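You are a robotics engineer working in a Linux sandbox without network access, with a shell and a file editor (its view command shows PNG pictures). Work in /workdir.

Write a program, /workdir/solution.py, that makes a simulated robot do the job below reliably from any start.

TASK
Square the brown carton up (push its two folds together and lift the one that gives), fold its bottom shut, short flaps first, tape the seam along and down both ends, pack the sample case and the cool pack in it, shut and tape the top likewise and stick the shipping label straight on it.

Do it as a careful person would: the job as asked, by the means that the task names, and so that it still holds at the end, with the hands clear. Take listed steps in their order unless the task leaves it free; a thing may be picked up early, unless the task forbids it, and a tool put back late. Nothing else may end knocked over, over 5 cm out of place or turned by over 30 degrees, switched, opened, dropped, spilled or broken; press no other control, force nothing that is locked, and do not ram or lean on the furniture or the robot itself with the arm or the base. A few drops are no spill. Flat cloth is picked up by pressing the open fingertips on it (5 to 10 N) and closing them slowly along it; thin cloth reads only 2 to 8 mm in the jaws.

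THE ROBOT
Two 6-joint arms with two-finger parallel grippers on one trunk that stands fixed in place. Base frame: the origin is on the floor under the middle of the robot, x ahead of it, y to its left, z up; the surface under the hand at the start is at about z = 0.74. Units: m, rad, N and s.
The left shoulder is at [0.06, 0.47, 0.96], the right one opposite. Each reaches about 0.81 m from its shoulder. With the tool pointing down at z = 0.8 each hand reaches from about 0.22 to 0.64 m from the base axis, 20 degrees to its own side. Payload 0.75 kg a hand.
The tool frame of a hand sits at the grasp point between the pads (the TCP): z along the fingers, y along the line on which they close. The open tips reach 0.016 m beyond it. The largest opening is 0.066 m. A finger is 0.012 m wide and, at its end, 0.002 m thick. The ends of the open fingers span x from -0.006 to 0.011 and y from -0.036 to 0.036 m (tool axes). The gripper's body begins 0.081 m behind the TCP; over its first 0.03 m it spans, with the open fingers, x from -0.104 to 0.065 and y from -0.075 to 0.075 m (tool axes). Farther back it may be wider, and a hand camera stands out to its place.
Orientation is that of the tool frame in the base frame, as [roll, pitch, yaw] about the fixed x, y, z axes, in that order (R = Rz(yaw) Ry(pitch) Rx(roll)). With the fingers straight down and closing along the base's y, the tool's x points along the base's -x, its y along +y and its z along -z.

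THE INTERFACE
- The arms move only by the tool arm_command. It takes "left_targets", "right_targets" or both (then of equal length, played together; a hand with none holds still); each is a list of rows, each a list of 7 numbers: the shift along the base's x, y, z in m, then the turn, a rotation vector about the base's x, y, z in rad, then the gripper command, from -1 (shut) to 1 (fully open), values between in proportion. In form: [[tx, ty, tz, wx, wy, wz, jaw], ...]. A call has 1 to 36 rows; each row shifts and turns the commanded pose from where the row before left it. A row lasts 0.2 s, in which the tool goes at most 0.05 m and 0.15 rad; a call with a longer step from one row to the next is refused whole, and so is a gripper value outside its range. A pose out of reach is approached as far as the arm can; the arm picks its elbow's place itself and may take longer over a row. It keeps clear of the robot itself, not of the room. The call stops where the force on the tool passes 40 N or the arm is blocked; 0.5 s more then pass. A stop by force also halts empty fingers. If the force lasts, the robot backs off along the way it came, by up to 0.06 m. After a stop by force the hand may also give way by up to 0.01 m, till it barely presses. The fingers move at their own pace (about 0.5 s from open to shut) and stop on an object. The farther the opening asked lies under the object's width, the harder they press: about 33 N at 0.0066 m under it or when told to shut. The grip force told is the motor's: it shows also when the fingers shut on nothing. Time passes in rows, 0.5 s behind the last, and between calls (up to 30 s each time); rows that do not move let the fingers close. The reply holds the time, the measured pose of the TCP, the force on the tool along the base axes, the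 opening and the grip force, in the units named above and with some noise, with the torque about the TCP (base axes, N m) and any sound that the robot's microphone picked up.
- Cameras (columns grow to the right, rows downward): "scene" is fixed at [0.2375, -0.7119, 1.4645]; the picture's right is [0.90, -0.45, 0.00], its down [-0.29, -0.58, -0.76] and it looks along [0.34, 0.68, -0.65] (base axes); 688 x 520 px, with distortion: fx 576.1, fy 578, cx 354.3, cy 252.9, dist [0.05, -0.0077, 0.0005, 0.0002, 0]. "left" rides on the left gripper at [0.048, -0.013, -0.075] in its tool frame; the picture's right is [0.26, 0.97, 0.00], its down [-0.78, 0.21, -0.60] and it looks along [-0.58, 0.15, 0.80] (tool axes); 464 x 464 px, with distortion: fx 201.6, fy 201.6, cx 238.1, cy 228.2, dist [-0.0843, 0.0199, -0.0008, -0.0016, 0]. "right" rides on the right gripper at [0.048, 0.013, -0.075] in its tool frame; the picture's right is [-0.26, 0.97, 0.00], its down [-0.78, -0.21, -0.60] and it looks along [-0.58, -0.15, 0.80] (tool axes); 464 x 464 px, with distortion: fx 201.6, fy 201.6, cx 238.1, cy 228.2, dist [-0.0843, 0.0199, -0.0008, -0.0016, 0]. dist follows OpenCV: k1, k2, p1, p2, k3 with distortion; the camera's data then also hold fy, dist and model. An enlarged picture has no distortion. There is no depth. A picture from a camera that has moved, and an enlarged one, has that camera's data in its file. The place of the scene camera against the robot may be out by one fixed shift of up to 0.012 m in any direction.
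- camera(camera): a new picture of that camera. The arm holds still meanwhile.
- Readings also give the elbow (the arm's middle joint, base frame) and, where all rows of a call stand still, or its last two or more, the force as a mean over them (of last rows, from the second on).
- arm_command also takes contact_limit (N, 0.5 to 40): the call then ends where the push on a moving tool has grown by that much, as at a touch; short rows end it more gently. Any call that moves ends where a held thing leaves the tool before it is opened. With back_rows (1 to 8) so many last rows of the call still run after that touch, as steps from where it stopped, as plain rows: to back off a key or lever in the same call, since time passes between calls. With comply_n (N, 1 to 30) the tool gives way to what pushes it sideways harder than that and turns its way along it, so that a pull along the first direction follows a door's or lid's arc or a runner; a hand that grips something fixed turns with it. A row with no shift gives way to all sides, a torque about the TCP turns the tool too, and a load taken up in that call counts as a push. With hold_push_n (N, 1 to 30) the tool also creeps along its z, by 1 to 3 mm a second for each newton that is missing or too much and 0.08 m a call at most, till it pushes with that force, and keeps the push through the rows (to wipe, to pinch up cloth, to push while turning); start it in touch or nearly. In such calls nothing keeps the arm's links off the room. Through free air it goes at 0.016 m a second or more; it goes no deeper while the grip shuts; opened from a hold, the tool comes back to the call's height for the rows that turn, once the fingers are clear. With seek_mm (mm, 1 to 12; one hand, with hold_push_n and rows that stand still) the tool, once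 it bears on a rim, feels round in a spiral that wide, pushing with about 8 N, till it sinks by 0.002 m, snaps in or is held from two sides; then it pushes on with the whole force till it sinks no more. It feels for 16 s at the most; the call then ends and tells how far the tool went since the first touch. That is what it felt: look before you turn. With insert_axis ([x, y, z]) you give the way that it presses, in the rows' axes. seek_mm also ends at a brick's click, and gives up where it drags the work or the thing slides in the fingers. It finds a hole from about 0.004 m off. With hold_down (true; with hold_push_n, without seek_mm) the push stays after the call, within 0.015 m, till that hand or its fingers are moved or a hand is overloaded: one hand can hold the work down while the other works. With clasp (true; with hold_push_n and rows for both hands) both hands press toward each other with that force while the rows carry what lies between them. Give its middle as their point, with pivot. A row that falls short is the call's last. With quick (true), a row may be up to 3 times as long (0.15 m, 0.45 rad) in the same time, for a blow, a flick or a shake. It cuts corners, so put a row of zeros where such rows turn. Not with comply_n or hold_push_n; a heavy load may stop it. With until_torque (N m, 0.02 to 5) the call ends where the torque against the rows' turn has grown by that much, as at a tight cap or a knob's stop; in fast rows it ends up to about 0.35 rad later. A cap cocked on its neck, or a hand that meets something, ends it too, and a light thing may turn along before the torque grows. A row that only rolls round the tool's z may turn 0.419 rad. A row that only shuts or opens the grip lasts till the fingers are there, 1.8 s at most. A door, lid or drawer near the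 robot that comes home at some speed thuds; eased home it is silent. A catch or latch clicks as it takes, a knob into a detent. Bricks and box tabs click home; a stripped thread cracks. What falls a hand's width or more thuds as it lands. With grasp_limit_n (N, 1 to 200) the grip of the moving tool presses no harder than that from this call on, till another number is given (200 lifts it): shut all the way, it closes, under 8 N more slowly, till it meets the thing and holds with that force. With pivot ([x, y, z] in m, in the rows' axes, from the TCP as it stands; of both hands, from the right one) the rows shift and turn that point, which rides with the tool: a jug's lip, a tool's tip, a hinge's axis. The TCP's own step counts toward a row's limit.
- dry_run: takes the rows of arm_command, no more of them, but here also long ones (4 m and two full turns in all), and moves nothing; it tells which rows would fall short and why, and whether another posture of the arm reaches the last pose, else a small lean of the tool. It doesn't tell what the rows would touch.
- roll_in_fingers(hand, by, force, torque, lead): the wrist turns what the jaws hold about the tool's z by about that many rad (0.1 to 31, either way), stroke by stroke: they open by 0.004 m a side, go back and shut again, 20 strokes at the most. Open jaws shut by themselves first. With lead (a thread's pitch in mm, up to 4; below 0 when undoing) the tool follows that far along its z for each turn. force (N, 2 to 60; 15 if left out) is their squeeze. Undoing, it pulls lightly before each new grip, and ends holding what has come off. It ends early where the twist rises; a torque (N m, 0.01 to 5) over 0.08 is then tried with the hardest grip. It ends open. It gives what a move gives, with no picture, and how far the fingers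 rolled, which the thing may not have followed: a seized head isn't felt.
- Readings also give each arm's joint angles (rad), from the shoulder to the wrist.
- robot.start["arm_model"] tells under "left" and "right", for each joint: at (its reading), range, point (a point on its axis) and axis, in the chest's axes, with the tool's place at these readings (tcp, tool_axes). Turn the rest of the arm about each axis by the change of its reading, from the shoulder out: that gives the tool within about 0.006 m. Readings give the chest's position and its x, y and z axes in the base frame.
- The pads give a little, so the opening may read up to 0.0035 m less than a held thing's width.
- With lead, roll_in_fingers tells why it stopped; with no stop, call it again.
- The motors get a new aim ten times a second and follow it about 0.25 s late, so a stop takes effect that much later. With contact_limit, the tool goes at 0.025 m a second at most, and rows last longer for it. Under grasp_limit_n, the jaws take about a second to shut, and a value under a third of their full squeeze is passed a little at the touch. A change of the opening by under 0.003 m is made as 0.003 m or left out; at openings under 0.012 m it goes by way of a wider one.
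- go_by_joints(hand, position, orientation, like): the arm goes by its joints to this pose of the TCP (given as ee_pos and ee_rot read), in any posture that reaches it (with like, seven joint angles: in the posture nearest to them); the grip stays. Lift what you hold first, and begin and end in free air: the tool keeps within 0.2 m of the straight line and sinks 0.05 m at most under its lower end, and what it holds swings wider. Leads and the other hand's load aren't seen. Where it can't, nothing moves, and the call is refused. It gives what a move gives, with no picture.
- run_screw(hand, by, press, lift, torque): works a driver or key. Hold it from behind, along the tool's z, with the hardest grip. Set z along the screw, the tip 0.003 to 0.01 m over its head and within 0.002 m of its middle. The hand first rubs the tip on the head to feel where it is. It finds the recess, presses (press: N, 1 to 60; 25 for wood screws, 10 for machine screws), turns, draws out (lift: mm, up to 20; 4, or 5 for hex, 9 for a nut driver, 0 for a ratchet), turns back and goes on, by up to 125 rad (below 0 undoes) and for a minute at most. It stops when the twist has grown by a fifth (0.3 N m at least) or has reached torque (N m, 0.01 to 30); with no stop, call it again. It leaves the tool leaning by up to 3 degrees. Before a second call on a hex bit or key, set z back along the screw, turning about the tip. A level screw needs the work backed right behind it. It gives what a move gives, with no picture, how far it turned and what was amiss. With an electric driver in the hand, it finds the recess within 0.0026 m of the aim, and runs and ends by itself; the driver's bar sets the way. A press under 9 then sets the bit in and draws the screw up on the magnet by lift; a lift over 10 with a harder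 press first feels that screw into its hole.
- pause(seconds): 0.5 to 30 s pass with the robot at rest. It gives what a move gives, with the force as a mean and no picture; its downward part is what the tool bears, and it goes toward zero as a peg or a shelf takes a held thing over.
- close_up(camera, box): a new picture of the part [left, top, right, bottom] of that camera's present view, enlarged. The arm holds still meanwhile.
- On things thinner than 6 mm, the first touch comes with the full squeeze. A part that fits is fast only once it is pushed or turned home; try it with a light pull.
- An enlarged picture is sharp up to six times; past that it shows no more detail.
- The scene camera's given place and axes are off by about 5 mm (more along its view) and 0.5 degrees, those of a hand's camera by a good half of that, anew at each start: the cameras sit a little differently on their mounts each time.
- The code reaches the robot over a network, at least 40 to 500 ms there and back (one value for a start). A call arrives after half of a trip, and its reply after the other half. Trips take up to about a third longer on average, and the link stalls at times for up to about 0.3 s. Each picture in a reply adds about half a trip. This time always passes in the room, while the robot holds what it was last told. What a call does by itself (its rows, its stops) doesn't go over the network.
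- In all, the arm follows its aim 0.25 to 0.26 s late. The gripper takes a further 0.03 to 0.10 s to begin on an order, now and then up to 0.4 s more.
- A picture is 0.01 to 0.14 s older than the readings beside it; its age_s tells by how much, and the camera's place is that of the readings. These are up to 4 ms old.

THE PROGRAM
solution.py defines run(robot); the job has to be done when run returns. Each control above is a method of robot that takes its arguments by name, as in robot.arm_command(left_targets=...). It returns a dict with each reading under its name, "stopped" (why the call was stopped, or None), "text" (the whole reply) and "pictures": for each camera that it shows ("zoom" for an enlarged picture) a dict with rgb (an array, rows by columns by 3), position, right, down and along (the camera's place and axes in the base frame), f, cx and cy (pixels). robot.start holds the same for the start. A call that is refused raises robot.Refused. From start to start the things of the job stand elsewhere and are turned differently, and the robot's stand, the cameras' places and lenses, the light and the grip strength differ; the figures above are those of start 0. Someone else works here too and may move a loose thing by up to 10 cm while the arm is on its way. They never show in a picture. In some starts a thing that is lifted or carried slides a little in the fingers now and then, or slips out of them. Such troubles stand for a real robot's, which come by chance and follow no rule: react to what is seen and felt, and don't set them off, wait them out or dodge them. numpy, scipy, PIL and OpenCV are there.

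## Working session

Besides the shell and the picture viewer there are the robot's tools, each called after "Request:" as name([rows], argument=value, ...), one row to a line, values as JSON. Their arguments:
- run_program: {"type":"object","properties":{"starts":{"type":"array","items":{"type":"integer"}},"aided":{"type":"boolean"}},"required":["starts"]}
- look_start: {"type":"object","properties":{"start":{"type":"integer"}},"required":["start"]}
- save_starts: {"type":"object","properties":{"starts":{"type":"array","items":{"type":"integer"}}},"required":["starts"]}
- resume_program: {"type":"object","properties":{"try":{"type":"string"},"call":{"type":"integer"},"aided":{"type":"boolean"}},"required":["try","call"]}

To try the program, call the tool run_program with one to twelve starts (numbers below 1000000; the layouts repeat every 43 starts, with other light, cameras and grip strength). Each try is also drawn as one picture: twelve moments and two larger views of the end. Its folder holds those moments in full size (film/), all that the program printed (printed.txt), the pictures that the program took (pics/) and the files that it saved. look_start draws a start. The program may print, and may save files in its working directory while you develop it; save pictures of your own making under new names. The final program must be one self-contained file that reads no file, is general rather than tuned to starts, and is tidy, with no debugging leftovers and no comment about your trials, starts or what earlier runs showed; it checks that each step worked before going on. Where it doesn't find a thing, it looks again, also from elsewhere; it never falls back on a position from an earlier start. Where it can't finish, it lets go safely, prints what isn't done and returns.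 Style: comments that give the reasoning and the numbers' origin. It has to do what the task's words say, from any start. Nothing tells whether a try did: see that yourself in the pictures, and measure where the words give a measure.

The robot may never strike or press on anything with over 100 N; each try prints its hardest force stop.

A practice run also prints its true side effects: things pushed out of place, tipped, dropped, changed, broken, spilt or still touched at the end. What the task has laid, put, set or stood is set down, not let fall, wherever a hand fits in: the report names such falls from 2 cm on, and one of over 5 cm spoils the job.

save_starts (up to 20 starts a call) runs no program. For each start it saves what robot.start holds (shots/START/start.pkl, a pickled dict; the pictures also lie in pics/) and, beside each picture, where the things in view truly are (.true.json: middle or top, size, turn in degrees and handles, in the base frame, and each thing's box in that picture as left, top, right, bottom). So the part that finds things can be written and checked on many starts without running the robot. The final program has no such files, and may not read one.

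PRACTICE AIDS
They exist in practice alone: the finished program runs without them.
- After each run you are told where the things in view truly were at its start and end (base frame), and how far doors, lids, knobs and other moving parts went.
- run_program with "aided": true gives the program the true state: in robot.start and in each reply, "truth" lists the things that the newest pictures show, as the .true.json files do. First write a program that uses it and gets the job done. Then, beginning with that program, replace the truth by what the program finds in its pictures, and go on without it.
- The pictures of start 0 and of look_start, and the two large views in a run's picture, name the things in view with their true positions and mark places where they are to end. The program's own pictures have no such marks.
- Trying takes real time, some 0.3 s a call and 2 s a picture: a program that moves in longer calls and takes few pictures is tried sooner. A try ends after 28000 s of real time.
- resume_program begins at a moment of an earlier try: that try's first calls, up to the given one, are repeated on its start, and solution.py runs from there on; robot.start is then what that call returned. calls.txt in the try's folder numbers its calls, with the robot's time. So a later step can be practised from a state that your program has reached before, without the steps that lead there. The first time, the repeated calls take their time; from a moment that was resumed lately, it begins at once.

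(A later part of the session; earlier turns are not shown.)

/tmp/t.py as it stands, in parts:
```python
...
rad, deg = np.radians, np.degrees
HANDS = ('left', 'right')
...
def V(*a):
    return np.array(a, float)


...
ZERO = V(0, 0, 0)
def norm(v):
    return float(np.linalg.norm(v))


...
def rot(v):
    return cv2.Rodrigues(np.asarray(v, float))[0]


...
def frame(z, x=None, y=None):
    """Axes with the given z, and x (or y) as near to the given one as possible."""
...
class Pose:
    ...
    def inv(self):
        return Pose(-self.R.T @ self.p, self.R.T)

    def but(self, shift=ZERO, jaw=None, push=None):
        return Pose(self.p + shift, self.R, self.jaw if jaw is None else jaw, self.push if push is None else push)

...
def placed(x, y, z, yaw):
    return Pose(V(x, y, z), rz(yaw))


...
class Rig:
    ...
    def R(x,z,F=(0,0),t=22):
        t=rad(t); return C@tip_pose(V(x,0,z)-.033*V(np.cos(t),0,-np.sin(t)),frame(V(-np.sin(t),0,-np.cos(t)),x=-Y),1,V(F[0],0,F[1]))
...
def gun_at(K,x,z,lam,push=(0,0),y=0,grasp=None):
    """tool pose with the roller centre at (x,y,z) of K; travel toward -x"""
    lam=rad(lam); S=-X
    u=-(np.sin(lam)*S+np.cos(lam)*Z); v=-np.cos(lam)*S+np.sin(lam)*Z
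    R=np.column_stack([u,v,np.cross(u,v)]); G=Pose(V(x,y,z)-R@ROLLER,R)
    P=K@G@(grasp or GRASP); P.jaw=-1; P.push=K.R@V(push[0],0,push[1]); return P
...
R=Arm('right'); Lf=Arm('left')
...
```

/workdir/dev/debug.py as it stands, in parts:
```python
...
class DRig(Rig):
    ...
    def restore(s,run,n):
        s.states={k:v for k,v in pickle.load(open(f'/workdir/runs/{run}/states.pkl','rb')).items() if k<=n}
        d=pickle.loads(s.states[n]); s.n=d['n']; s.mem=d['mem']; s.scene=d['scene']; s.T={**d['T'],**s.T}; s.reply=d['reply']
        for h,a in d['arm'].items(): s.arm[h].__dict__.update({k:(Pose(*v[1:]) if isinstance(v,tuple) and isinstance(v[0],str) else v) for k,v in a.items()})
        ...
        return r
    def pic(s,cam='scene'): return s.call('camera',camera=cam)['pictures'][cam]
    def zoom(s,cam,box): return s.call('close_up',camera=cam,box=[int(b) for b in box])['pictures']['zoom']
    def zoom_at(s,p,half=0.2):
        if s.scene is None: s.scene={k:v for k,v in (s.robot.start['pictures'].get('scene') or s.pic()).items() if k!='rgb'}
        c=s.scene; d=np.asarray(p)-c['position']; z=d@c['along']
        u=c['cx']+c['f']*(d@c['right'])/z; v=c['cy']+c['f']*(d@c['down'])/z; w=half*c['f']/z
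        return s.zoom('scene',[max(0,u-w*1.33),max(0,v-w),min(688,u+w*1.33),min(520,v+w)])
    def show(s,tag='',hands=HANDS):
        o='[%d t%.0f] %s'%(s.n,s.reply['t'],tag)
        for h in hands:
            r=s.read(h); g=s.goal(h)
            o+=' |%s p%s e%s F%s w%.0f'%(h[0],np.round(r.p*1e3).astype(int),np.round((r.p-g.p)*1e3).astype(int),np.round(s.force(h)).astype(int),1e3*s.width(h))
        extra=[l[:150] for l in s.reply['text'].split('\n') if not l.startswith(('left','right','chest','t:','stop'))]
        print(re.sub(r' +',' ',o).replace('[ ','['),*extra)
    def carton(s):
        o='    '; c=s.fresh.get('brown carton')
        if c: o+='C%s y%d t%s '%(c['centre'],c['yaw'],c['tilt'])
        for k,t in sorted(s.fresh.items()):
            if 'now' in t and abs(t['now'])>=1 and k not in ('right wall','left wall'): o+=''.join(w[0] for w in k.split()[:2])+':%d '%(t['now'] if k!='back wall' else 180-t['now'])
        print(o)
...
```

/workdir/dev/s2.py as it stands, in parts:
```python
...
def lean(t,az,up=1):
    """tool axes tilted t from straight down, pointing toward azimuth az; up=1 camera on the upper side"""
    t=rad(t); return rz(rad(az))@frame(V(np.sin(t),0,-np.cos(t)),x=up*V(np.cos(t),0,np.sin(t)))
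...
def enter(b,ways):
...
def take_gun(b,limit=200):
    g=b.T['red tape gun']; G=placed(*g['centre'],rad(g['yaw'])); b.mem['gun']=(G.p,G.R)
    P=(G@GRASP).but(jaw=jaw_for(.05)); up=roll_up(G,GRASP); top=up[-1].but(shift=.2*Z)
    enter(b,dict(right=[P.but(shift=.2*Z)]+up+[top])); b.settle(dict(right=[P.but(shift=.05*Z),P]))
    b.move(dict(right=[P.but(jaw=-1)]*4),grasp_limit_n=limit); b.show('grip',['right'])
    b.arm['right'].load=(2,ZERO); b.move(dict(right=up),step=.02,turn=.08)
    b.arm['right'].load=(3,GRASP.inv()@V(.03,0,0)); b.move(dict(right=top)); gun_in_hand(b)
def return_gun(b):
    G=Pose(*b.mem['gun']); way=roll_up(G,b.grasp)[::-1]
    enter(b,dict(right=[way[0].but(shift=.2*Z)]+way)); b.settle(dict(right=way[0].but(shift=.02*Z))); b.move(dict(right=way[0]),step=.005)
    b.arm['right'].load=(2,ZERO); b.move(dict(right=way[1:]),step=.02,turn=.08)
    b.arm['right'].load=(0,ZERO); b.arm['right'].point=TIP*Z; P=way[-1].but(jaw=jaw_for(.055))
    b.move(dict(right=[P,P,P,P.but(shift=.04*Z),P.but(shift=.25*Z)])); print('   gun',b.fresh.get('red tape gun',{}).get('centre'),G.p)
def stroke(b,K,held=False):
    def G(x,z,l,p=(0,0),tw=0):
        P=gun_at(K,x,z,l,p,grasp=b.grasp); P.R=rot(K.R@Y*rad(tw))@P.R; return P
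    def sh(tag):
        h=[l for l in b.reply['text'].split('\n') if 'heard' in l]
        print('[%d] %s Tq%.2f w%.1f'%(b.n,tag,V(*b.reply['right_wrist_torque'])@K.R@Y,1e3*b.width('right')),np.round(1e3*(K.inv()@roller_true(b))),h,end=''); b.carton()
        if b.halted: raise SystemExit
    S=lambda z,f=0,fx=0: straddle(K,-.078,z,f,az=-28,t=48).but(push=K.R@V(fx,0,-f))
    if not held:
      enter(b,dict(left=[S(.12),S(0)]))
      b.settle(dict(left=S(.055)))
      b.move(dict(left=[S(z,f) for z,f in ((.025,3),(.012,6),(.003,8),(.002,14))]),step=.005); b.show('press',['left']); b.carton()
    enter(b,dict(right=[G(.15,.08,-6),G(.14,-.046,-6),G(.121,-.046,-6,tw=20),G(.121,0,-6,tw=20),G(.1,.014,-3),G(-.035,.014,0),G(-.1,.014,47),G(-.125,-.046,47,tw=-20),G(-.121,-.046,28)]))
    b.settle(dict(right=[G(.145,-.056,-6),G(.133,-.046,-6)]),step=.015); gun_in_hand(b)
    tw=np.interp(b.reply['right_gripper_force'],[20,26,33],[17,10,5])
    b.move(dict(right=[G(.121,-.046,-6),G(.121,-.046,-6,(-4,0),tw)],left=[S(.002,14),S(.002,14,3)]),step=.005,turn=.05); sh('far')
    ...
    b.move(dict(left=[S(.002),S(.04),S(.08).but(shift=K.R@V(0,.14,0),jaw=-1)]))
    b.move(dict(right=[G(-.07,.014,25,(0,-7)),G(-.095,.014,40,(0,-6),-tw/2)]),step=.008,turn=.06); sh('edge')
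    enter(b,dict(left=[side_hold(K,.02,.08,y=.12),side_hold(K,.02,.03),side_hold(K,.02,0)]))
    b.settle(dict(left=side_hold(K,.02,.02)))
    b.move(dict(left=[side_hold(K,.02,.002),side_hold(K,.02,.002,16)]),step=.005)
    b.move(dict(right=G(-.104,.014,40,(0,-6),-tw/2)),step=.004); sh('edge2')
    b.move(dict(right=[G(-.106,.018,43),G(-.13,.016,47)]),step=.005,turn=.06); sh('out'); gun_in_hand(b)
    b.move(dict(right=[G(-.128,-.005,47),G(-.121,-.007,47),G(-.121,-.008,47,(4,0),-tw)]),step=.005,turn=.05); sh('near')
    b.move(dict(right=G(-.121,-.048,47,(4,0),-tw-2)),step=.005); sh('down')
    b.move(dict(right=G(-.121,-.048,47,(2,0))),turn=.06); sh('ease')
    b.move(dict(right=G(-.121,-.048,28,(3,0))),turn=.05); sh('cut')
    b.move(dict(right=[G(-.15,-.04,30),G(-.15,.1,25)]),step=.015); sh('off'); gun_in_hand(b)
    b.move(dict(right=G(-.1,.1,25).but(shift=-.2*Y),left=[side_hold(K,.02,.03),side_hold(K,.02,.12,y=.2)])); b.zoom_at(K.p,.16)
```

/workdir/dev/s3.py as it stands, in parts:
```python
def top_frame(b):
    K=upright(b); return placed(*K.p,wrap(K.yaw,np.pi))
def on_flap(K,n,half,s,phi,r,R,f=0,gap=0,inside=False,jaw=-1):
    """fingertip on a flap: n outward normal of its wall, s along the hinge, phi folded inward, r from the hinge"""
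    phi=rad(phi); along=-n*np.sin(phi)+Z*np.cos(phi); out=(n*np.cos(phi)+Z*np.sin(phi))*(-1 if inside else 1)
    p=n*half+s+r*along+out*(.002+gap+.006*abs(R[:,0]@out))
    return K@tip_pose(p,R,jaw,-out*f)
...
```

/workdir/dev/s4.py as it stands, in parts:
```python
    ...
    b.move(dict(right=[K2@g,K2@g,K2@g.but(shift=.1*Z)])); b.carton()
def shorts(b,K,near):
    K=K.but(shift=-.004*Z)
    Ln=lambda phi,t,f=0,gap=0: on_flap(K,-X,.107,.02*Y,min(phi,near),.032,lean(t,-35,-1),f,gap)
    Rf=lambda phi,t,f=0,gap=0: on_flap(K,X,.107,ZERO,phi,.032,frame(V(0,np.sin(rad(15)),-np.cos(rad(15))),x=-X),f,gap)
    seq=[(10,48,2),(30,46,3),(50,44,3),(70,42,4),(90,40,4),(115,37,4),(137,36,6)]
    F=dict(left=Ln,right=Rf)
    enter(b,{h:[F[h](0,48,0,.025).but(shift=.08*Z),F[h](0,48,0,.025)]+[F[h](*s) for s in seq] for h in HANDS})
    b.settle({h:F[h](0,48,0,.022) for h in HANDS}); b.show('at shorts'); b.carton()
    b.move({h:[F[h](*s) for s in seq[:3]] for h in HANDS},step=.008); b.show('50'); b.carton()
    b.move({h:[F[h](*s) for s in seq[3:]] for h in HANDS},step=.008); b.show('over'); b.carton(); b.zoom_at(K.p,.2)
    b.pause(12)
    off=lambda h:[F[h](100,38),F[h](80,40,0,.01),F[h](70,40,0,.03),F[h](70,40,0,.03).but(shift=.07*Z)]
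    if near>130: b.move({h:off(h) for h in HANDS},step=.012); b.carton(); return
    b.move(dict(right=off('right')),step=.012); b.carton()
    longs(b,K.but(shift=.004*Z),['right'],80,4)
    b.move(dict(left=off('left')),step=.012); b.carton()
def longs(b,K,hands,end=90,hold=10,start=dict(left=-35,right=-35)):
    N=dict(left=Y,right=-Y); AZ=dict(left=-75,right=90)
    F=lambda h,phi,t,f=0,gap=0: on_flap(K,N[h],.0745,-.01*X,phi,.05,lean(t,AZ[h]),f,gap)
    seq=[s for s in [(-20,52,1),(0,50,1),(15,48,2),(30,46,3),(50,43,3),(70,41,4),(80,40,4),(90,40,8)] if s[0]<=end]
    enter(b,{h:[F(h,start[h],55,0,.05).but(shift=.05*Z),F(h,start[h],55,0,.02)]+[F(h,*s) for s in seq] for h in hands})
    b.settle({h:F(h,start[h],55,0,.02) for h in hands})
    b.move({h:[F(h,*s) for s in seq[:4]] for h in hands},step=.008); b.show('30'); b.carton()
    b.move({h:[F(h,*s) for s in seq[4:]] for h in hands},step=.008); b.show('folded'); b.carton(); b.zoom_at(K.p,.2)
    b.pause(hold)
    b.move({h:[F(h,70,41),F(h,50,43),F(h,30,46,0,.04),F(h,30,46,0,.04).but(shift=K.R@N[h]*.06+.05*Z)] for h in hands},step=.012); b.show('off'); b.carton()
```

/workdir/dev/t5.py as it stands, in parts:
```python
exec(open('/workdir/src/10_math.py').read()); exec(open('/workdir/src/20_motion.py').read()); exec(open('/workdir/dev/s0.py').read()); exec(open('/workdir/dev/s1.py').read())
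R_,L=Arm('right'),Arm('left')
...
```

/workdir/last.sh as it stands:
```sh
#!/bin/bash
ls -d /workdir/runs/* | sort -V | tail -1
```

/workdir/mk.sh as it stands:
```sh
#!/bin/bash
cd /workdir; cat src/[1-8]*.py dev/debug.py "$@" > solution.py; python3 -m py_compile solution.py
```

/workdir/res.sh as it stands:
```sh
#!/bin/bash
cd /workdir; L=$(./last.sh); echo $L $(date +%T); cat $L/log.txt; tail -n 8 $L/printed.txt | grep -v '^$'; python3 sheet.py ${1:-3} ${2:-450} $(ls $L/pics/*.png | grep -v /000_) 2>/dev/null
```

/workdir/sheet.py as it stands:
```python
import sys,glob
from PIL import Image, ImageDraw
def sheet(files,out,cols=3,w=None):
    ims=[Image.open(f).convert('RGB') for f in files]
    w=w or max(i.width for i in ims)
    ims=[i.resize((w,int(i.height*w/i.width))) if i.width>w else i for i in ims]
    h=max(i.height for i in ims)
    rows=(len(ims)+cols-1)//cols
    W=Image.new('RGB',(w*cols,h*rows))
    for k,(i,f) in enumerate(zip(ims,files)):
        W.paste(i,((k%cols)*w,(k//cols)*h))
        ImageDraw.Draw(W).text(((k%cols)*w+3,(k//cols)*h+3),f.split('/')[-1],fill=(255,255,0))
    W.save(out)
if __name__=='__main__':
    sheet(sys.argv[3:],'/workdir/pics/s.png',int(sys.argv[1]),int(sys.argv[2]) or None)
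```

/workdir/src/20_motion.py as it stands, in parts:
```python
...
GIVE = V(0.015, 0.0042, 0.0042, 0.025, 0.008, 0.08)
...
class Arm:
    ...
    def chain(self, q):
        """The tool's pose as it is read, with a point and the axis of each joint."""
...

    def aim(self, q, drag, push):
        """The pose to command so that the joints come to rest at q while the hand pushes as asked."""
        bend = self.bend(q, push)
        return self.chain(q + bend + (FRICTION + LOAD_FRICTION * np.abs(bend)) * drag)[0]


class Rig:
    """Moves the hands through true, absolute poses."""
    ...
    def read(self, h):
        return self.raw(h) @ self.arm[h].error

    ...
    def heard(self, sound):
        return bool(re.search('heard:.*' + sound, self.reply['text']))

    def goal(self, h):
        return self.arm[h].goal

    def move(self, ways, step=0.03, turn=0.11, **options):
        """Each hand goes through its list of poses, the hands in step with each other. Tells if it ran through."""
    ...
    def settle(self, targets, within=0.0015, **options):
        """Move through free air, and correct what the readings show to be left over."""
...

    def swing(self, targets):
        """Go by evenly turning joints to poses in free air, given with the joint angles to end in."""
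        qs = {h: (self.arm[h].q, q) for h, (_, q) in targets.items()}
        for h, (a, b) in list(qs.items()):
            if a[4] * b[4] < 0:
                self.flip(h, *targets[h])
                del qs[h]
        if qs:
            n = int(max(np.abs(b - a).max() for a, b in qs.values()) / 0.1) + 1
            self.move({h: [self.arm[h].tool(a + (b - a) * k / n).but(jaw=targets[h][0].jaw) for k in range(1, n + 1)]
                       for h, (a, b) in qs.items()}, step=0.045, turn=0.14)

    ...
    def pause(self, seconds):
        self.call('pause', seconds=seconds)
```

View /workdir/pics/s.png

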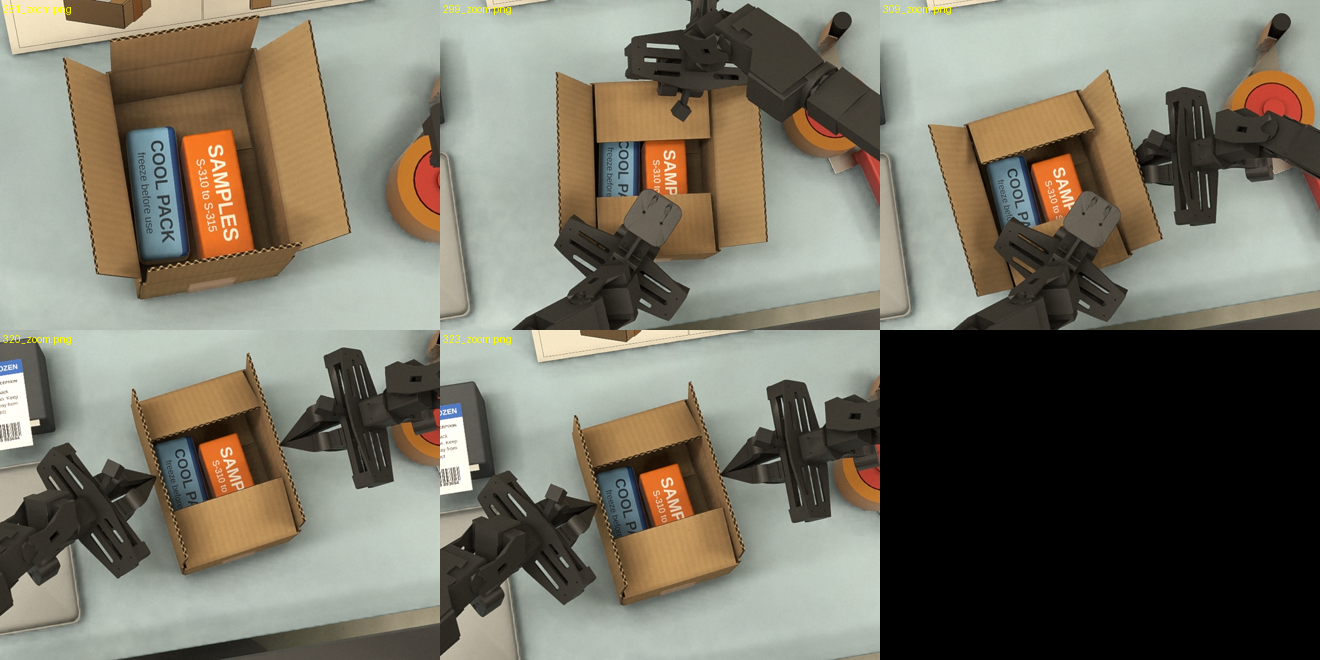

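```bash
cd /workdir
python3 - <<'E'
s=open('/workdir/src/20_motion.py').read()
s=s.replace('''    def aim(self, q, drag, push):''','''    def stiffness(self):
        """Force per shift at the point that the hand pushes with."""
        _, points, axes = self.chain(self.q)
        J = np.cross(axes, self.goal @ self.point - points).T
        return np.linalg.inv(J * GIVE @ J.T)

    def aim(self, q, drag, push):''')
s=s.replace('''    def swing(self, targets):''','''    def bear(self, ways, most):
        """Follow paths against a load that is not well known: after each leg the hands push harder or less hard,
        by what they lag, up to most newtons on top of what was planned."""
        extra = {h: ZERO for h in ways}
        for legs in zip(*ways.values()):
            if not self.move({h: leg.but(push=leg.push + extra[h]) for h, leg in zip(ways, legs)}, step=0.008):
                return False
            for h, leg in zip(ways, legs):
                arm = self.arm[h]
                extra[h] = extra[h] + 0.6 * arm.stiffness() @ (leg @ arm.point - self.read(h) @ arm.point)
                extra[h] *= min(1, most / (norm(extra[h]) + 1e-9))
        return True

    def swing(self, targets):''')
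open('/workdir/src/20_motion.py','w').write(s)
s=open('/workdir/dev/debug.py').read()
s=s.replace("    def pic(s,","""    def move(s,ways,**k):
        r=super().move(ways,**k)
        if s.verbose: s.show('  mv '+' '.join(str(np.round(s.goal(h).push).astype(int)) for h in ways),list(ways)); s.carton()
        return r
    verbose=False
    def pic(s,""")
open('/workdir/dev/debug.py','w').write(s)
s=open('/workdir/dev/s4.py').read()
s=s[:s.index('def shorts')]+'''def shorts(b,K,near):
    K=K.but(shift=-.004*Z); y=.02*(near<130)
    Ln=lambda phi,t,f=0,gap=0: on_flap(K,-X,.107,y*Y,min(phi,near),.045,lean(t,-35,-1),f,gap)
    Rf=lambda phi,t,f=0,gap=0: on_flap(K,X,.107,ZERO,phi,.045,frame(V(0,np.sin(rad(15)),-np.cos(rad(15))),x=-X),f,gap)
    seq=[(10,48,1.5),(25,46,2.5),(40,45,3.5),(55,44,4),(70,42,4.5),(85,41,5),(100,39,5),(115,37,5.5),(128,36,6),(137,36,7),(137,36,7)]
    F=dict(left=Ln,right=Rf)
    enter(b,{h:[F[h](0,48,0,.025).but(shift=.08*Z),F[h](0,48,0,.025)]+[F[h](*s) for s in seq] for h in HANDS})
    b.settle({h:F[h](0,48,0,.022) for h in HANDS}); b.verbose=True
    b.bear({h:[F[h](*s) for s in seq] for h in HANDS},5); b.verbose=False; b.zoom_at(K.p,.2)
    if near<130: b.move(dict(left=b.goal('left').but(push=-18*Z)),step=.005); b.show('anchor'); b.carton()
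    b.pause(12)
    off=lambda h:[F[h](100,38),F[h](80,40,0,.01),F[h](70,40,0,.03),F[h](70,40,0,.03).but(shift=.07*Z)]
    if near>130: b.move({h:off(h) for h in HANDS},step=.012); b.carton(); return
    b.move(dict(right=off('right')),step=.012); b.carton(); K=K.but(shift=.004*Z)
    longs(b,K,['right'],15)
    b.move(dict(left=off('left')),step=.012); b.carton()
    longs(b,K,['left'],8)
def on_long(K,h,phi,t,f=0,gap=0,r=.062): return on_flap(K,dict(left=Y,right=-Y)[h],.0745,-.01*X,phi,r,lean(t,dict(left=-75,right=90)[h]),f,gap)
def longs(b,K,hands,press):
    seq=[(-20,52,1),(0,50,2.5),(15,48,3.5),(30,46,4),(50,43,4.5),(70,41,5),(88,40,5)]
    enter(b,{h:[on_long(K,h,-35,55,0,.05).but(shift=.05*Z),on_long(K,h,-35,55,0,.02)]+[on_long(K,h,*s) for s in seq] for h in hands})
    b.settle({h:on_long(K,h,-35,55,0,.02) for h in hands}); b.verbose=True
    b.bear({h:[on_long(K,h,*s,0,.062-.012*max(0,s[0])/90) for s in seq] for h in hands},4)
    b.move({h:on_long(K,h,90,40,press,0,.05) for h in hands},step=.005); b.verbose=False; b.zoom_at(K.p,.2)
    if b.halted: raise SystemExit
def longs_off(b,K):
    b.pause(10)
    b.move({h:[on_long(K,h,70,41),on_long(K,h,50,43),on_long(K,h,30,46,0,.04).but(shift=K.R@Y*b.arm[h].side*.06+.05*Z)] for h in HANDS},step=.012); b.show('off'); b.carton()
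'''
open('/workdir/dev/s4.py','w').write(s)
E
cat > dev/e33.py <<'E'
def main(b):
    b.restore('061_start24',238)
    K=top_frame(b); print(K.p,deg(K.yaw))
    shorts(b,K,116); longs_off(b,K); K=top_frame(b); print(K.p,deg(K.yaw)); b.zoom_at(K.p,.2)
E
./mk.sh dev/s[0-4].py dev/e33.py; sed -n 236,240p runs/061_start24/calls.txt
```

```text
236 554.8 s arm_command
237 555.5 s arm_command
238 558.8 s arm_command
239 564.3 s arm_command
240 565.5 s arm_command
```

Request:
resume_program(try="061_start24", call=238, aided=true)

```text
start 24: the program ran to its end; ended at 649 s after 46 calls; force stops 0; side effects: none; picture: runs/062_start24/film.png
truly, at the start (base frame, m): brown carton middle [0.367, -0.028, 0.742], turned -90.0 degrees; sample case middle [0.414, 0.22, 0.771], turned -90.0 degrees; brown carton inside top [0.322, -0.028, 0.816], turned -90.0 degrees; cool pack middle [0.31, 0.22, 0.761], turned -90.0 degrees; shipping label middle [0.536, 0.19, 0.815], turned -90.0 degrees; brown carton left wall middle [0.367, 0.005, 0.748], turned to 2.0 degrees (shut 90.0, open 0.0); brown carton left bottom flap middle [0.283, 0.005, 0.748], turned to 0.0 degrees (shut 90.0, open 0.0); brown carton front bottom flap middle [0.279, -0.028, 0.742], turned to 0.0 degrees (shut 90.0, open 0.0); brown carton back wall middle [0.367, -0.173, 0.751], turned to 178.0 degrees (shut 90.0, open 0.0); brown carton left top flap middle [0.451, 0.005, 0.748], turned to 0.0 degrees (shut 90.0, open 0.0); brown carton back bottom flap middle [0.279, -0.173, 0.751], turned to 0.0 degrees (shut 90.0, open 0.0); brown carton front top flap middle [0.455, -0.028, 0.742], turned to 0.0 degrees (shut 90.0, open 0.0); brown carton back top flap middle [0.455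, -0.173, 0.751], turned to 0.0 degrees (shut 90.0, open 0.0); cold goods tray middle [0.362, 0.22, 0.748], turned -90.0 degrees; label feeder middle [0.562, 0.19, 0.777], turned -90.0 degrees; red tape gun middle [0.407, -0.4, 0.769], turned 0.0 degrees
truly, at the end (base frame, m): brown carton middle [0.372, -0.196, 0.792], turned 169.0 degrees; sample case middle [0.359, -0.138, 0.774], turned 170.0 degrees; shipping label middle [0.536, 0.19, 0.815], turned -90.0 degrees; brown carton front top flap middle [0.377, -0.167, 0.865], turned to 53.3 degrees (shut 90.0, open 0.0); brown carton back top flap middle [0.391, -0.077, 0.867], turned to 49.7 degrees (shut 90.0, open 0.0); brown carton back wall middle [0.396, -0.049, 0.792], turned to 91.1 degrees (shut 90.0, open 0.0); brown carton right top flap middle [0.315, -0.109, 0.841], turned to 87.6 degrees (shut 90.0, open 0.0); brown carton left top flap middle [0.453, -0.136, 0.841], turned to 87.8 degrees (shut 90.0, open 0.0); red tape gun middle [0.402, -0.39, 0.769], turned 13.0 degrees; brown carton right wall middle [0.279, -0.103, 0.792], turned to 88.9 degrees (shut 90.0, open 0.0); brown carton left wall middle [0.489, -0.142, 0.792], turned to 88.9 degrees (shut 90.0, open 0.0); brown carton left bottom flap middle [0.453, -0.136, 0.745], turned to 89.7 degrees (shut 90.0, open 0.0); cold goods tray middle [0.362, 0.22, 0.748], turned -90.0 degrees; label feeder middle [0.562, 0.19, 0.777], turned -90.0 degrees; carton leaflet middle [0.757, -0.16, 0.873], turned -90.0 degrees
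truly, parts that move: brown carton left wall turns from 90 (shut) to 0 (open) degrees: 2 at the start, 2 to 89 on the way, 88.9 at the end; brown carton left bottom flap turns from 90 (shut) to 0 (open) degrees: 0 at the start, 0 to 89.8 on the way, 89.7 at the end; brown carton front bottom flap turns from 90 (shut) to 0 (open) degrees: 0 at the start, 0 to 90.1 on the way, 90 at the end; brown carton back wall turns from 90 (shut) to 0 (open) degrees: 178 at the start, 91 to 178 on the way, 91.1 at the end; brown carton left top flap turns from 90 (shut) to 0 (open) degrees: 0 at the start, -1.5 to 141 on the way, 87.8 at the end; brown carton back bottom flap turns from 90 (shut) to 0 (open) degrees: 0 at the start, 0 to 90.1 on the way, 90 at the end; brown carton front top flap turns from 90 (shut) to 0 (open) degrees: 0 at the start, -34.8 to 90.5 on the way, 53.3 at the end; brown carton back top flap turns from 90 (shut) to 0 (open) degrees: 0 at the start, -57.6 to 85.9 on the way, 49.7 at the end
```

```bash
cd /workdir; ./res.sh 3 440 | sed 's/bb:90 //; s/fb:90 //; s/lb:89 //; s/rb:89 //; s/bw:89 //' | paste -sd'\n' | awk '/^    C/{printf "%s\n",$0;next}{printf "\n%s",$0}' | grep -v '^$'
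```

```text
/workdir/runs/062_start24 09:35:01
[ 0.3905 -0.1255  0.8425] -7.825745166408876
   left margin 0.35 stretch 0.514 [ 1.4  0.4  1.5 -0.8  0.7  1.2] [ 1.2  0.7  1.3 -0.5  0.6  0.8]
   right margin 0.38 stretch 0.575 [0.5 0.7 0.8 0.2 1.5 0.7] [0.6 0.6 1.5 0.2 0.9 0.6]
[243 t568] mv [1 0 0] [-1 0 0] |l p[276 -87 900] e[-5 -4 6] F[-4 5 1] w0 |r p[498 -146 898] e[2 -2 -2] F[11 3 -2] w0    C[0.379, -0.201, 0.792] y171 t90 bt:-32 ft:-34 lt:11 rt:6 
[244 t570] mv [3 -1 -3] [-3 0 0] |l p[288 -90 898] e[-7 -5 6] F[-4 6 2] w0 |r p[492 -150 900] e[8 -8 2] F[12 3 2] w0    C[0.378, -0.202, 0.792] y171 t90 bt:-32 ft:-34 lt:16 rt:20 
[245 t570] mv [5 -2 -6] [-5 0 -2] |l p[302 -91 891] e[-4 -4 5] F[-6 3 4] w0 |r p[468 -138 892] e[-4 2 0] F[9 4 2] w0    C[0.377, -0.2, 0.792] y171 t90 bt:-32 ft:-34 lt:46 rt:36 
[246 t572] mv [5 -2 -7] [-3 1 -3] |l p[310 -92 884] e[-4 -4 6] F[-7 3 5] w0 |r p[460 -137 881] e[-3 2 -3] F[8 3 2] w0    C[0.377, -0.2, 0.792] y171 t90 bt:-32 ft:-34 lt:62 rt:50 
[247 t572] mv [4 -2 -8] [-3 0 -2] |l p[316 -93 876] e[-4 -4 6] F[-4 1 5] w0 |r p[454 -138 871] e[-1 1 -2] F[10 5 3] w0    C[0.377, -0.2, 0.792] y171 t90 bt:-32 ft:-34 lt:75 rt:64 
[248 t574] mv [3 -2 -9] [-3 -2 -2] |l p[320 -93 865] e[-3 -3 5] F[-2 2 5] w0 |r p[451 -138 862] e[0 0 2] F[4 2 5] w0    C[0.377, -0.2, 0.792] y171 t90 bt:-32 ft:-34 lt:85 rt:81 
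[249 t574] mv [1 -2 -9] [-1 -1 -3] |l p[321 -93 859] e[-4 -3 10] F[-6 10 12] w0 |r p[452 -138 850] e[0 0 1] F[3 2 6] w0    C[0.377, -0.2, 0.792] y171 t90 bt:-34 ft:-34 lt:101 rt:89 
[250 t576] mv [0 -2 -9] [1 -1 -4] |l p[320 -93 847] e[-3 -2 9] F[1 1 6] w0 |r p[454 -139 840] e[0 -1 1] F[-1 2 5] w0    C[0.377, -0.2, 0.792] y171 t90 bt:-41 ft:-34 lt:115 rt:107 
[251 t576] mv [-1 -3 -9] [3 0 -4] |l p[317 -93 844] e[-6 -2 7] F[0 4 6] w0 |r p[458 -140 832] e[1 -1 1] F[-7 -3 4] w0    C[0.377, -0.2, 0.792] y171 t90 bt:-42 ft:-34 lt:128 rt:113 
[252 t577] mv [-1 -3 -9] [5 0 -5] |l p[318 -94 842] e[-6 -3 4] F[0 5 6] w0 |r p[464 -143 825] e[3 -3 0] F[-8 -2 3] w0    C[0.377, -0.2, 0.792] y171 t90 bt:-42 ft:-34 lt:140 rt:116 
[253 t578] mv [-1 -3 -9] [4 0 -5] |l p[318 -94 841] e[-6 -3 3] F[-1 5 6] w0 |r p[464 -142 826] e[3 -3 0] F[-7 -2 4] w0    C[0.377, -0.2, 0.792] y171 t90 bt:-42 ft:-34 lt:140 rt:117 
[255 t580] anchor |l p[333 -84 831] e[10 6 -7] F[6 -7 15] w0 |r p[464 -142 826] e[3 -2 0] F[-7 -1 5] w0    C[0.377, -0.2, 0.792] y171 t90 bt:-54 ft:-34 lt:140 rt:119 
    C[0.377, -0.2, 0.793] y170 t90 bt:-56 ft:-34 lt:85 rt:120 
   right margin 0.42 stretch 0.363 [0.1 0.1 2.4 1.2 1.  0.9] [0.6 0.3 2.1 1.1 0.6 1.4]
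[261 t604] mv [0 1 0] |r p[366 -238 906] e[1 0 -2] F[-1 -2 -5] w0    C[0.376, -0.2, 0.793] y170 t90 bt:-56 ft:-16 lt:85 rt:120 
[262 t605] mv [-1 1 2] |r p[368 -215 916] e[0 1 1] F[0 -3 -4] w0    C[0.376, -0.197, 0.801] y170 t93 bt:-52 ft:-3 lt:85 rt:120 
[263 t606] mv [-1 2 1] |r p[369 -198 912] e[-1 1 0] F[-3 -4 2] w0    C[0.374, -0.197, 0.798] y170 t92 bt:-54 ft:15 lt:85 rt:120 
[264 t607] mv [-1 1 0] |r p[371 -184 906] e[-1 0 1] F[-5 -6 3] w0    C[0.373, -0.196, 0.798] y170 t92 bb:89 bt:-55 ft:29 lt:85 rt:120 
[265 t608] mv [0 2 -3] |r p[373 -168 891] e[-1 0 -1] F[-7 -7 4] w0    C[0.372, -0.196, 0.795] y170 t91 bb:89 bt:-56 ft:52 lt:87 rt:120 
[266 t610] mv [1 1 -4] |r p[374 -161 876] e[-1 0 -1] F[-6 -6 7] w0    C[0.372, -0.196, 0.793] y169 t90 bb:89 bt:-57 ft:71 lt:88 rt:119 
[267 t611] mv [1 0 -5] |r p[375 -158 862] e[-1 1 0] F[-5 -5 6] w0    C[0.372, -0.196, 0.793] y169 t90 bb:89 bt:-57 fb:89 ft:87 lt:89 rt:119 
[268 t612] mv [0 0 -15] |r p[376 -157 859] e[0 2 -1] F[-6 -5 21] w0    C[0.371, -0.196, 0.792] y169 t90 bb:89 bt:-57 fb:89 ft:90 lt:90 rt:119 
    C[0.371, -0.196, 0.792] y169 t90 bt:-32 ft:90 lt:92 rt:91 
   left margin 0.38 stretch 0.541 [0.7 0.4 1.8 1.4 0.6 1.3] [1.  0.8 1.1 0.5 0.6 2.3]
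[273 t626] mv [0 -1 0] |l p[395 -10 908] e[2 0 0] F[-3 6 0] w0    C[0.371, -0.196, 0.792] y169 t90 bt:-16 ft:90 lt:92 rt:91 
[274 t627] mv [-2 -1 1] |l p[393 -30 915] e[3 2 0] F[-4 6 0] w0    C[0.372, -0.196, 0.792] y169 t90 ft:90 lt:92 rt:91 
[275 t628] mv [-1 -3 -1] |l p[388 -50 914] e[0 0 2] F[-2 6 0] w0    C[0.372, -0.196, 0.792] y169 t90 bt:15 ft:90 lt:92 rt:91 
[276 t630] mv [-1 -4 -2] |l p[385 -67 908] e[-1 -2 2] F[-3 7 2] w0    C[0.372, -0.196, 0.792] y169 t90 bt:30 ft:90 lt:92 rt:91 
[277 t631] mv [-2 -2 -4] |l p[382 -82 898] e[-2 -2 6] F[-2 6 6] w0    C[0.372, -0.196, 0.792] y169 t90 bt:45 bw:88 ft:90 lt:92 rt:91 
[278 t632] mv [0 -2 -7] |l p[380 -91 881] e[-3 -3 4] F[-2 3 6] w0    C[0.372, -0.196, 0.792] y169 t90 bt:64 bw:88 ft:90 lt:92 rt:91 
[279 t633] mv [0 0 -8] |l p[378 -92 862] e[-5 -3 0] F[-3 1 5] w0    C[0.372, -0.196, 0.792] y169 t90 bt:83 bw:88 ft:90 lt:92 rt:91 
[280 t634] mv [0 0 -8] |l p[378 -92 861] e[-5 -3 1] F[-3 3 5] w0    C[0.372, -0.196, 0.792] y169 t90 bt:84 bw:88 ft:90 lt:92 rt:91 
[283 t649] off |l p[396 24 981] e[-2 -2 2] F[5 -5 -1] w0 |r p[360 -273 978] e[0 2 -1] F[4 1 -1] w0    C[0.372, -0.196, 0.792] y169 t90 bt:49 bw:88 ft:53 lt:87 rt:87 
[ 0.384  -0.1225  0.8425] -10.520784313874339
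```

View /workdir/pics/s.png

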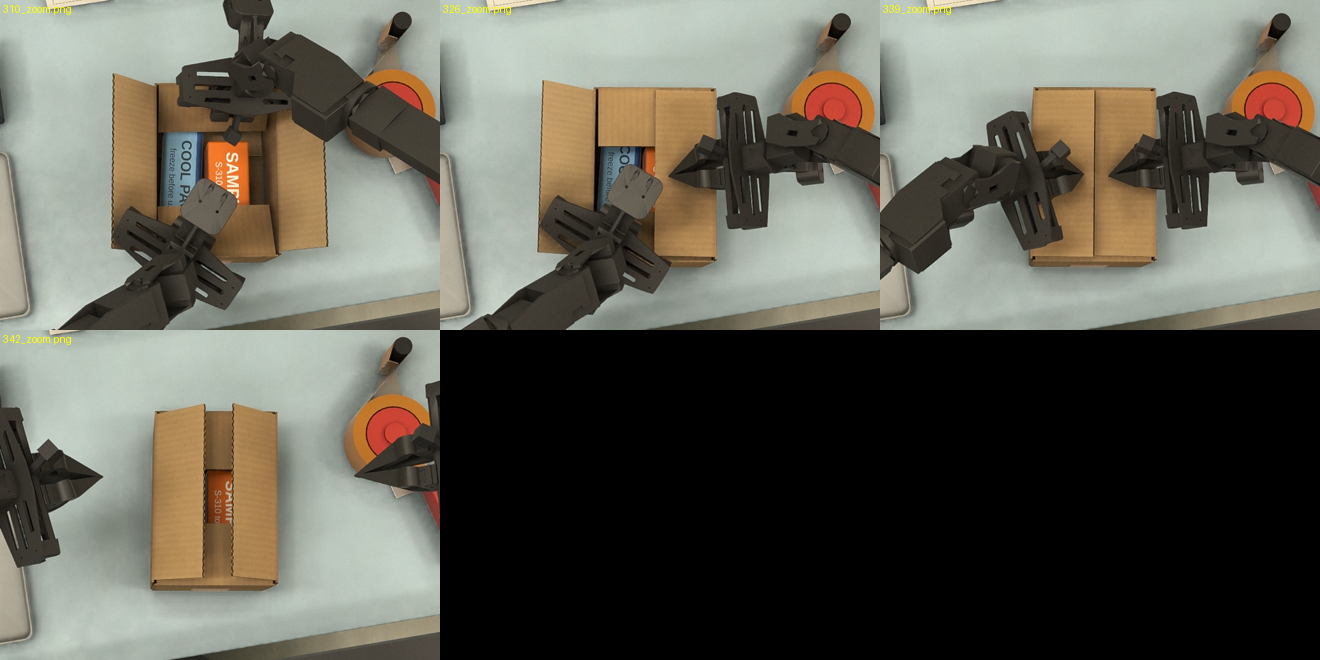

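```bash
cd /workdir
python3 - <<'E'
s=open('/workdir/dev/s2.py').read()
s=s.replace("""        P=gun_at(K,x,z,l,p,grasp=b.grasp); P.R=rot(K.R@Y*rad(tw))@P.R; return P""",
"""        K2=placed(*(K@V(x,0,z)),np.clip(K.yaw,rad(-7),0)); P=gun_at(K2,0,0,l,p,grasp=b.grasp); P.R=rot(K2.R@Y*rad(tw))@P.R; return P""")
s=s.replace("az=-28,t=48)","az=-28,t=48 if K.p[2]>.88 else 42)")
s=s.replace("""    b.move(dict(right=G(-.121,-.048,47,(2,0))),turn=.06); sh('ease')
    b.move(dict(right=G(-.121,-.048,28,(3,0))),turn=.05); sh('cut')
""","""    for l in (36,30,25,20):
        b.move(dict(right=G(-.121,-.048,l,(3,0),-tw+2)),turn=.05); sh('cut%d'%l)
        if b.heard('snap'): break
""")
s=s.replace("-tw-2)),step=.005); sh('down')","-tw)),step=.005); sh('down')")
open('/workdir/dev/s2.py','w').write(s)
E
cat > dev/e34.py <<'E'
def main(b):
    b.restore('062_start24',284)
    K=top_frame(b); old=b.mem['gun']; b.move(dict(left=b.goal('left').but(shift=V(-.05,.1,.05))))
    take_gun(b,20); b.mem['gun']=old; stroke(b,K); return_gun(b); b.pic(); b.zoom_at(V(.72,-.2,.80),.07); b.zoom_at(V(.536,.19,.815),.08)
E
./mk.sh dev/s[0-4].py dev/e34.py; tail -1 runs/062_start24/calls.txt
```

```text
284 649.4 s close_up
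```

Request:
resume_program(try="062_start24", call=284, aided=true)

```text
start 24: the program ran to its end; ended at 734 s after 33 calls; force stops 0; side effects: shipper back top is still touched; tape gun is still touched; picture: runs/063_start24/film.png
truly, at the start (base frame, m): brown carton middle [0.367, -0.028, 0.742], turned -90.0 degrees; sample case middle [0.414, 0.22, 0.771], turned -90.0 degrees; brown carton inside top [0.322, -0.028, 0.816], turned -90.0 degrees; cool pack middle [0.31, 0.22, 0.761], turned -90.0 degrees; shipping label middle [0.536, 0.19, 0.815], turned -90.0 degrees; brown carton left wall middle [0.367, 0.005, 0.748], turned to 2.0 degrees (shut 90.0, open 0.0); brown carton left bottom flap middle [0.283, 0.005, 0.748], turned to 0.0 degrees (shut 90.0, open 0.0); brown carton front bottom flap middle [0.279, -0.028, 0.742], turned to 0.0 degrees (shut 90.0, open 0.0); brown carton back wall middle [0.367, -0.173, 0.751], turned to 178.0 degrees (shut 90.0, open 0.0); brown carton left top flap middle [0.451, 0.005, 0.748], turned to 0.0 degrees (shut 90.0, open 0.0); brown carton back bottom flap middle [0.279, -0.173, 0.751], turned to 0.0 degrees (shut 90.0, open 0.0); brown carton front top flap middle [0.455, -0.028, 0.742], turned to 0.0 degrees (shut 90.0, open 0.0); brown carton back top flap middle [0.455, -0.173, 0.751], turned to 0.0 degrees (shut 90.0, open 0.0); cold goods tray middle [0.362, 0.22, 0.748], turned -90.0 degrees; label feeder middle [0.562, 0.19, 0.777], turned -90.0 degrees; red tape gun middle [0.407, -0.4, 0.769], turned 0.0 degrees
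truly, at the end (base frame, m): brown carton middle [0.371, -0.195, 0.792], turned 169.0 degrees; sample case middle [0.358, -0.137, 0.774], turned 170.0 degrees; shipping label middle [0.536, 0.19, 0.815], turned -90.0 degrees; brown carton back top flap middle [0.389, -0.085, 0.843], turned to 90.3 degrees (shut 90.0, open 0.0); brown carton left top flap middle [0.452, -0.136, 0.839], turned to 90.0 degrees (shut 90.0, open 0.0); red tape gun middle [0.198, -0.091, 1.001], turned -5.0 degrees; brown carton back wall middle [0.396, -0.049, 0.792], turned to 91.0 degrees (shut 90.0, open 0.0); brown carton front top flap middle [0.378, -0.159, 0.843], turned to 90.3 degrees (shut 90.0, open 0.0); brown carton right top flap middle [0.315, -0.109, 0.839], turned to 90.0 degrees (shut 90.0, open 0.0); brown carton left wall middle [0.489, -0.142, 0.792], turned to 89.0 degrees (shut 90.0, open 0.0); brown carton left bottom flap middle [0.452, -0.136, 0.745], turned to 89.7 degrees (shut 90.0, open 0.0); brown carton front bottom flap middle [0.378, -0.159, 0.742], turned to 90.0 degrees (shut 90.0, open 0.0); brown carton right wall middle [0.279, -0.102, 0.792], turned to 89.0 degrees (shut 90.0, open 0.0); label feeder middle [0.562, 0.19, 0.777], turned -90.0 degrees; cold goods tray middle [0.362, 0.22, 0.748], turned -90.0 degrees; carton leaflet middle [0.757, -0.16, 0.873], turned -90.0 degrees
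truly, parts that move: brown carton left wall turns from 90 (shut) to 0 (open) degrees: 2 at the start, 2 to 89 on the way, 89 at the end; brown carton left bottom flap turns from 90 (shut) to 0 (open) degrees: 0 at the start, 0 to 89.7 on the way, 89.7 at the end; brown carton front bottom flap turns from 90 (shut) to 0 (open) degrees: 0 at the start, 0 to 90.1 on the way, 90 at the end; brown carton back wall turns from 90 (shut) to 0 (open) degrees: 178 at the start, 91 to 178 on the way, 91 at the end; brown carton left top flap turns from 90 (shut) to 0 (open) degrees: 0 at the start, -1.5 to 141 on the way, 90 at the end; brown carton back bottom flap turns from 90 (shut) to 0 (open) degrees: 0 at the start, 0 to 90.1 on the way, 90 at the end; brown carton front top flap turns from 90 (shut) to 0 (open) degrees: 0 at the start, -34.8 to 90.5 on the way, 90.3 at the end; brown carton back top flap turns from 90 (shut) to 0 (open) degrees: 0 at the start, -57.6 to 90.3 on the way, 90.3 at the end
```

```bash
cd /workdir; ./res.sh 3 440 | sed 's/bb:90 //; s/fb:90 //; s/lb:89 //; s/rb:89 //; s/bw:89 //'
```

```text
/workdir/runs/063_start24 09:42:00
   right margin 0.05 stretch 0.457 [ 0.2 -0.1  2.   0.   1.2 -0.1] [-0.4  0.4  1.6  1.2  2.1 -0.1]
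[290 t662] grip |r p[367 -417 762] e[2 -1 1] F[-1 0 4] w22
   grasp [-39. -16.  -6.] [-0.2  1.2 -0.7]
   left margin 0.45 stretch 0.533 [ 1.3  0.6  1.2 -0.6  0.8 -2.3] [ 1.3  0.7  1.3 -0.8  0.6 -2. ]
[297 t685] press |l p[298 -104 858] e[-1 -2 -2] F[0 -2 19] w65
    C[0.372, -0.196, 0.792] y169 t90 bt:90 bw:88 ft:89 lt:90 rt:90 
   right margin 0.10 stretch 0.534 [0.2 0.6 1.2 1.6 1.2 1.4] [ 1.   0.1  2.6  2.6  1.2 -0.3]
   grasp [-41. -13.  -4.] [ 0.  -0.  -0.1]
[301] far Tq-0.90 w25.1 [122.   4. -48.] ['heard: rip']    C[0.371, -0.196, 0.792] y169 t90 bt:90 bw:88 ft:89 lt:90 rt:90 
[302] up Tq-0.78 w25.6 [122.   6.  -4.] ['heard: rip']    C[0.371, -0.196, 0.792] y169 t90 bt:90 ft:89 lt:90 rt:90 
[303] clear Tq0.11 w21.8 [126.  24.  13.] []    C[0.371, -0.196, 0.792] y169 t90 bt:90 ft:90 lt:90 rt:90 
   grasp [-49. -13.  -4.] [-1.3  6.9  1.4]
[307] down Tq0.26 w21.8 [91. -0. 14.] ['heard: rip']    C[0.371, -0.196, 0.792] y169 t90 bt:90 ft:90 lt:90 rt:90 
[308] top Tq0.04 w21.8 [-36.  -2.  13.] ['heard: rip, rip, rip, rip']    C[0.371, -0.196, 0.792] y169 t90 bt:90 ft:90 lt:90 rt:90 
[310] edge Tq0.24 w21.8 [-87.  -6.  18.] ['heard: rip, rip']    C[0.371, -0.196, 0.792] y169 t90 bt:90 ft:90 lt:90 rt:90 
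   left margin 0.41 stretch 0.532 [ 0.7  0.5  1.5  0.9  0.7 -1.3] [ 0.9  0.8  1.2  0.9  0.6 -1.3]
[316] edge2 Tq0.23 w21.8 [-96.  -7.  15.] []    C[0.371, -0.195, 0.792] y169 t90 bt:90 ft:90 lt:90 rt:90 
  STOP 317 right hand out of reach, approached as far as the arm can: row 9 (row 9: joint 4 at its end (1 is at the shoulder); short by 0.005 m and 0.017 rad)
[317] out Tq0.26 w21.8 [-126.    2.   22.] []    C[0.371, -0.195, 0.792] y169 t90 bt:90 ft:90 lt:90 rt:90 
GUARD
```

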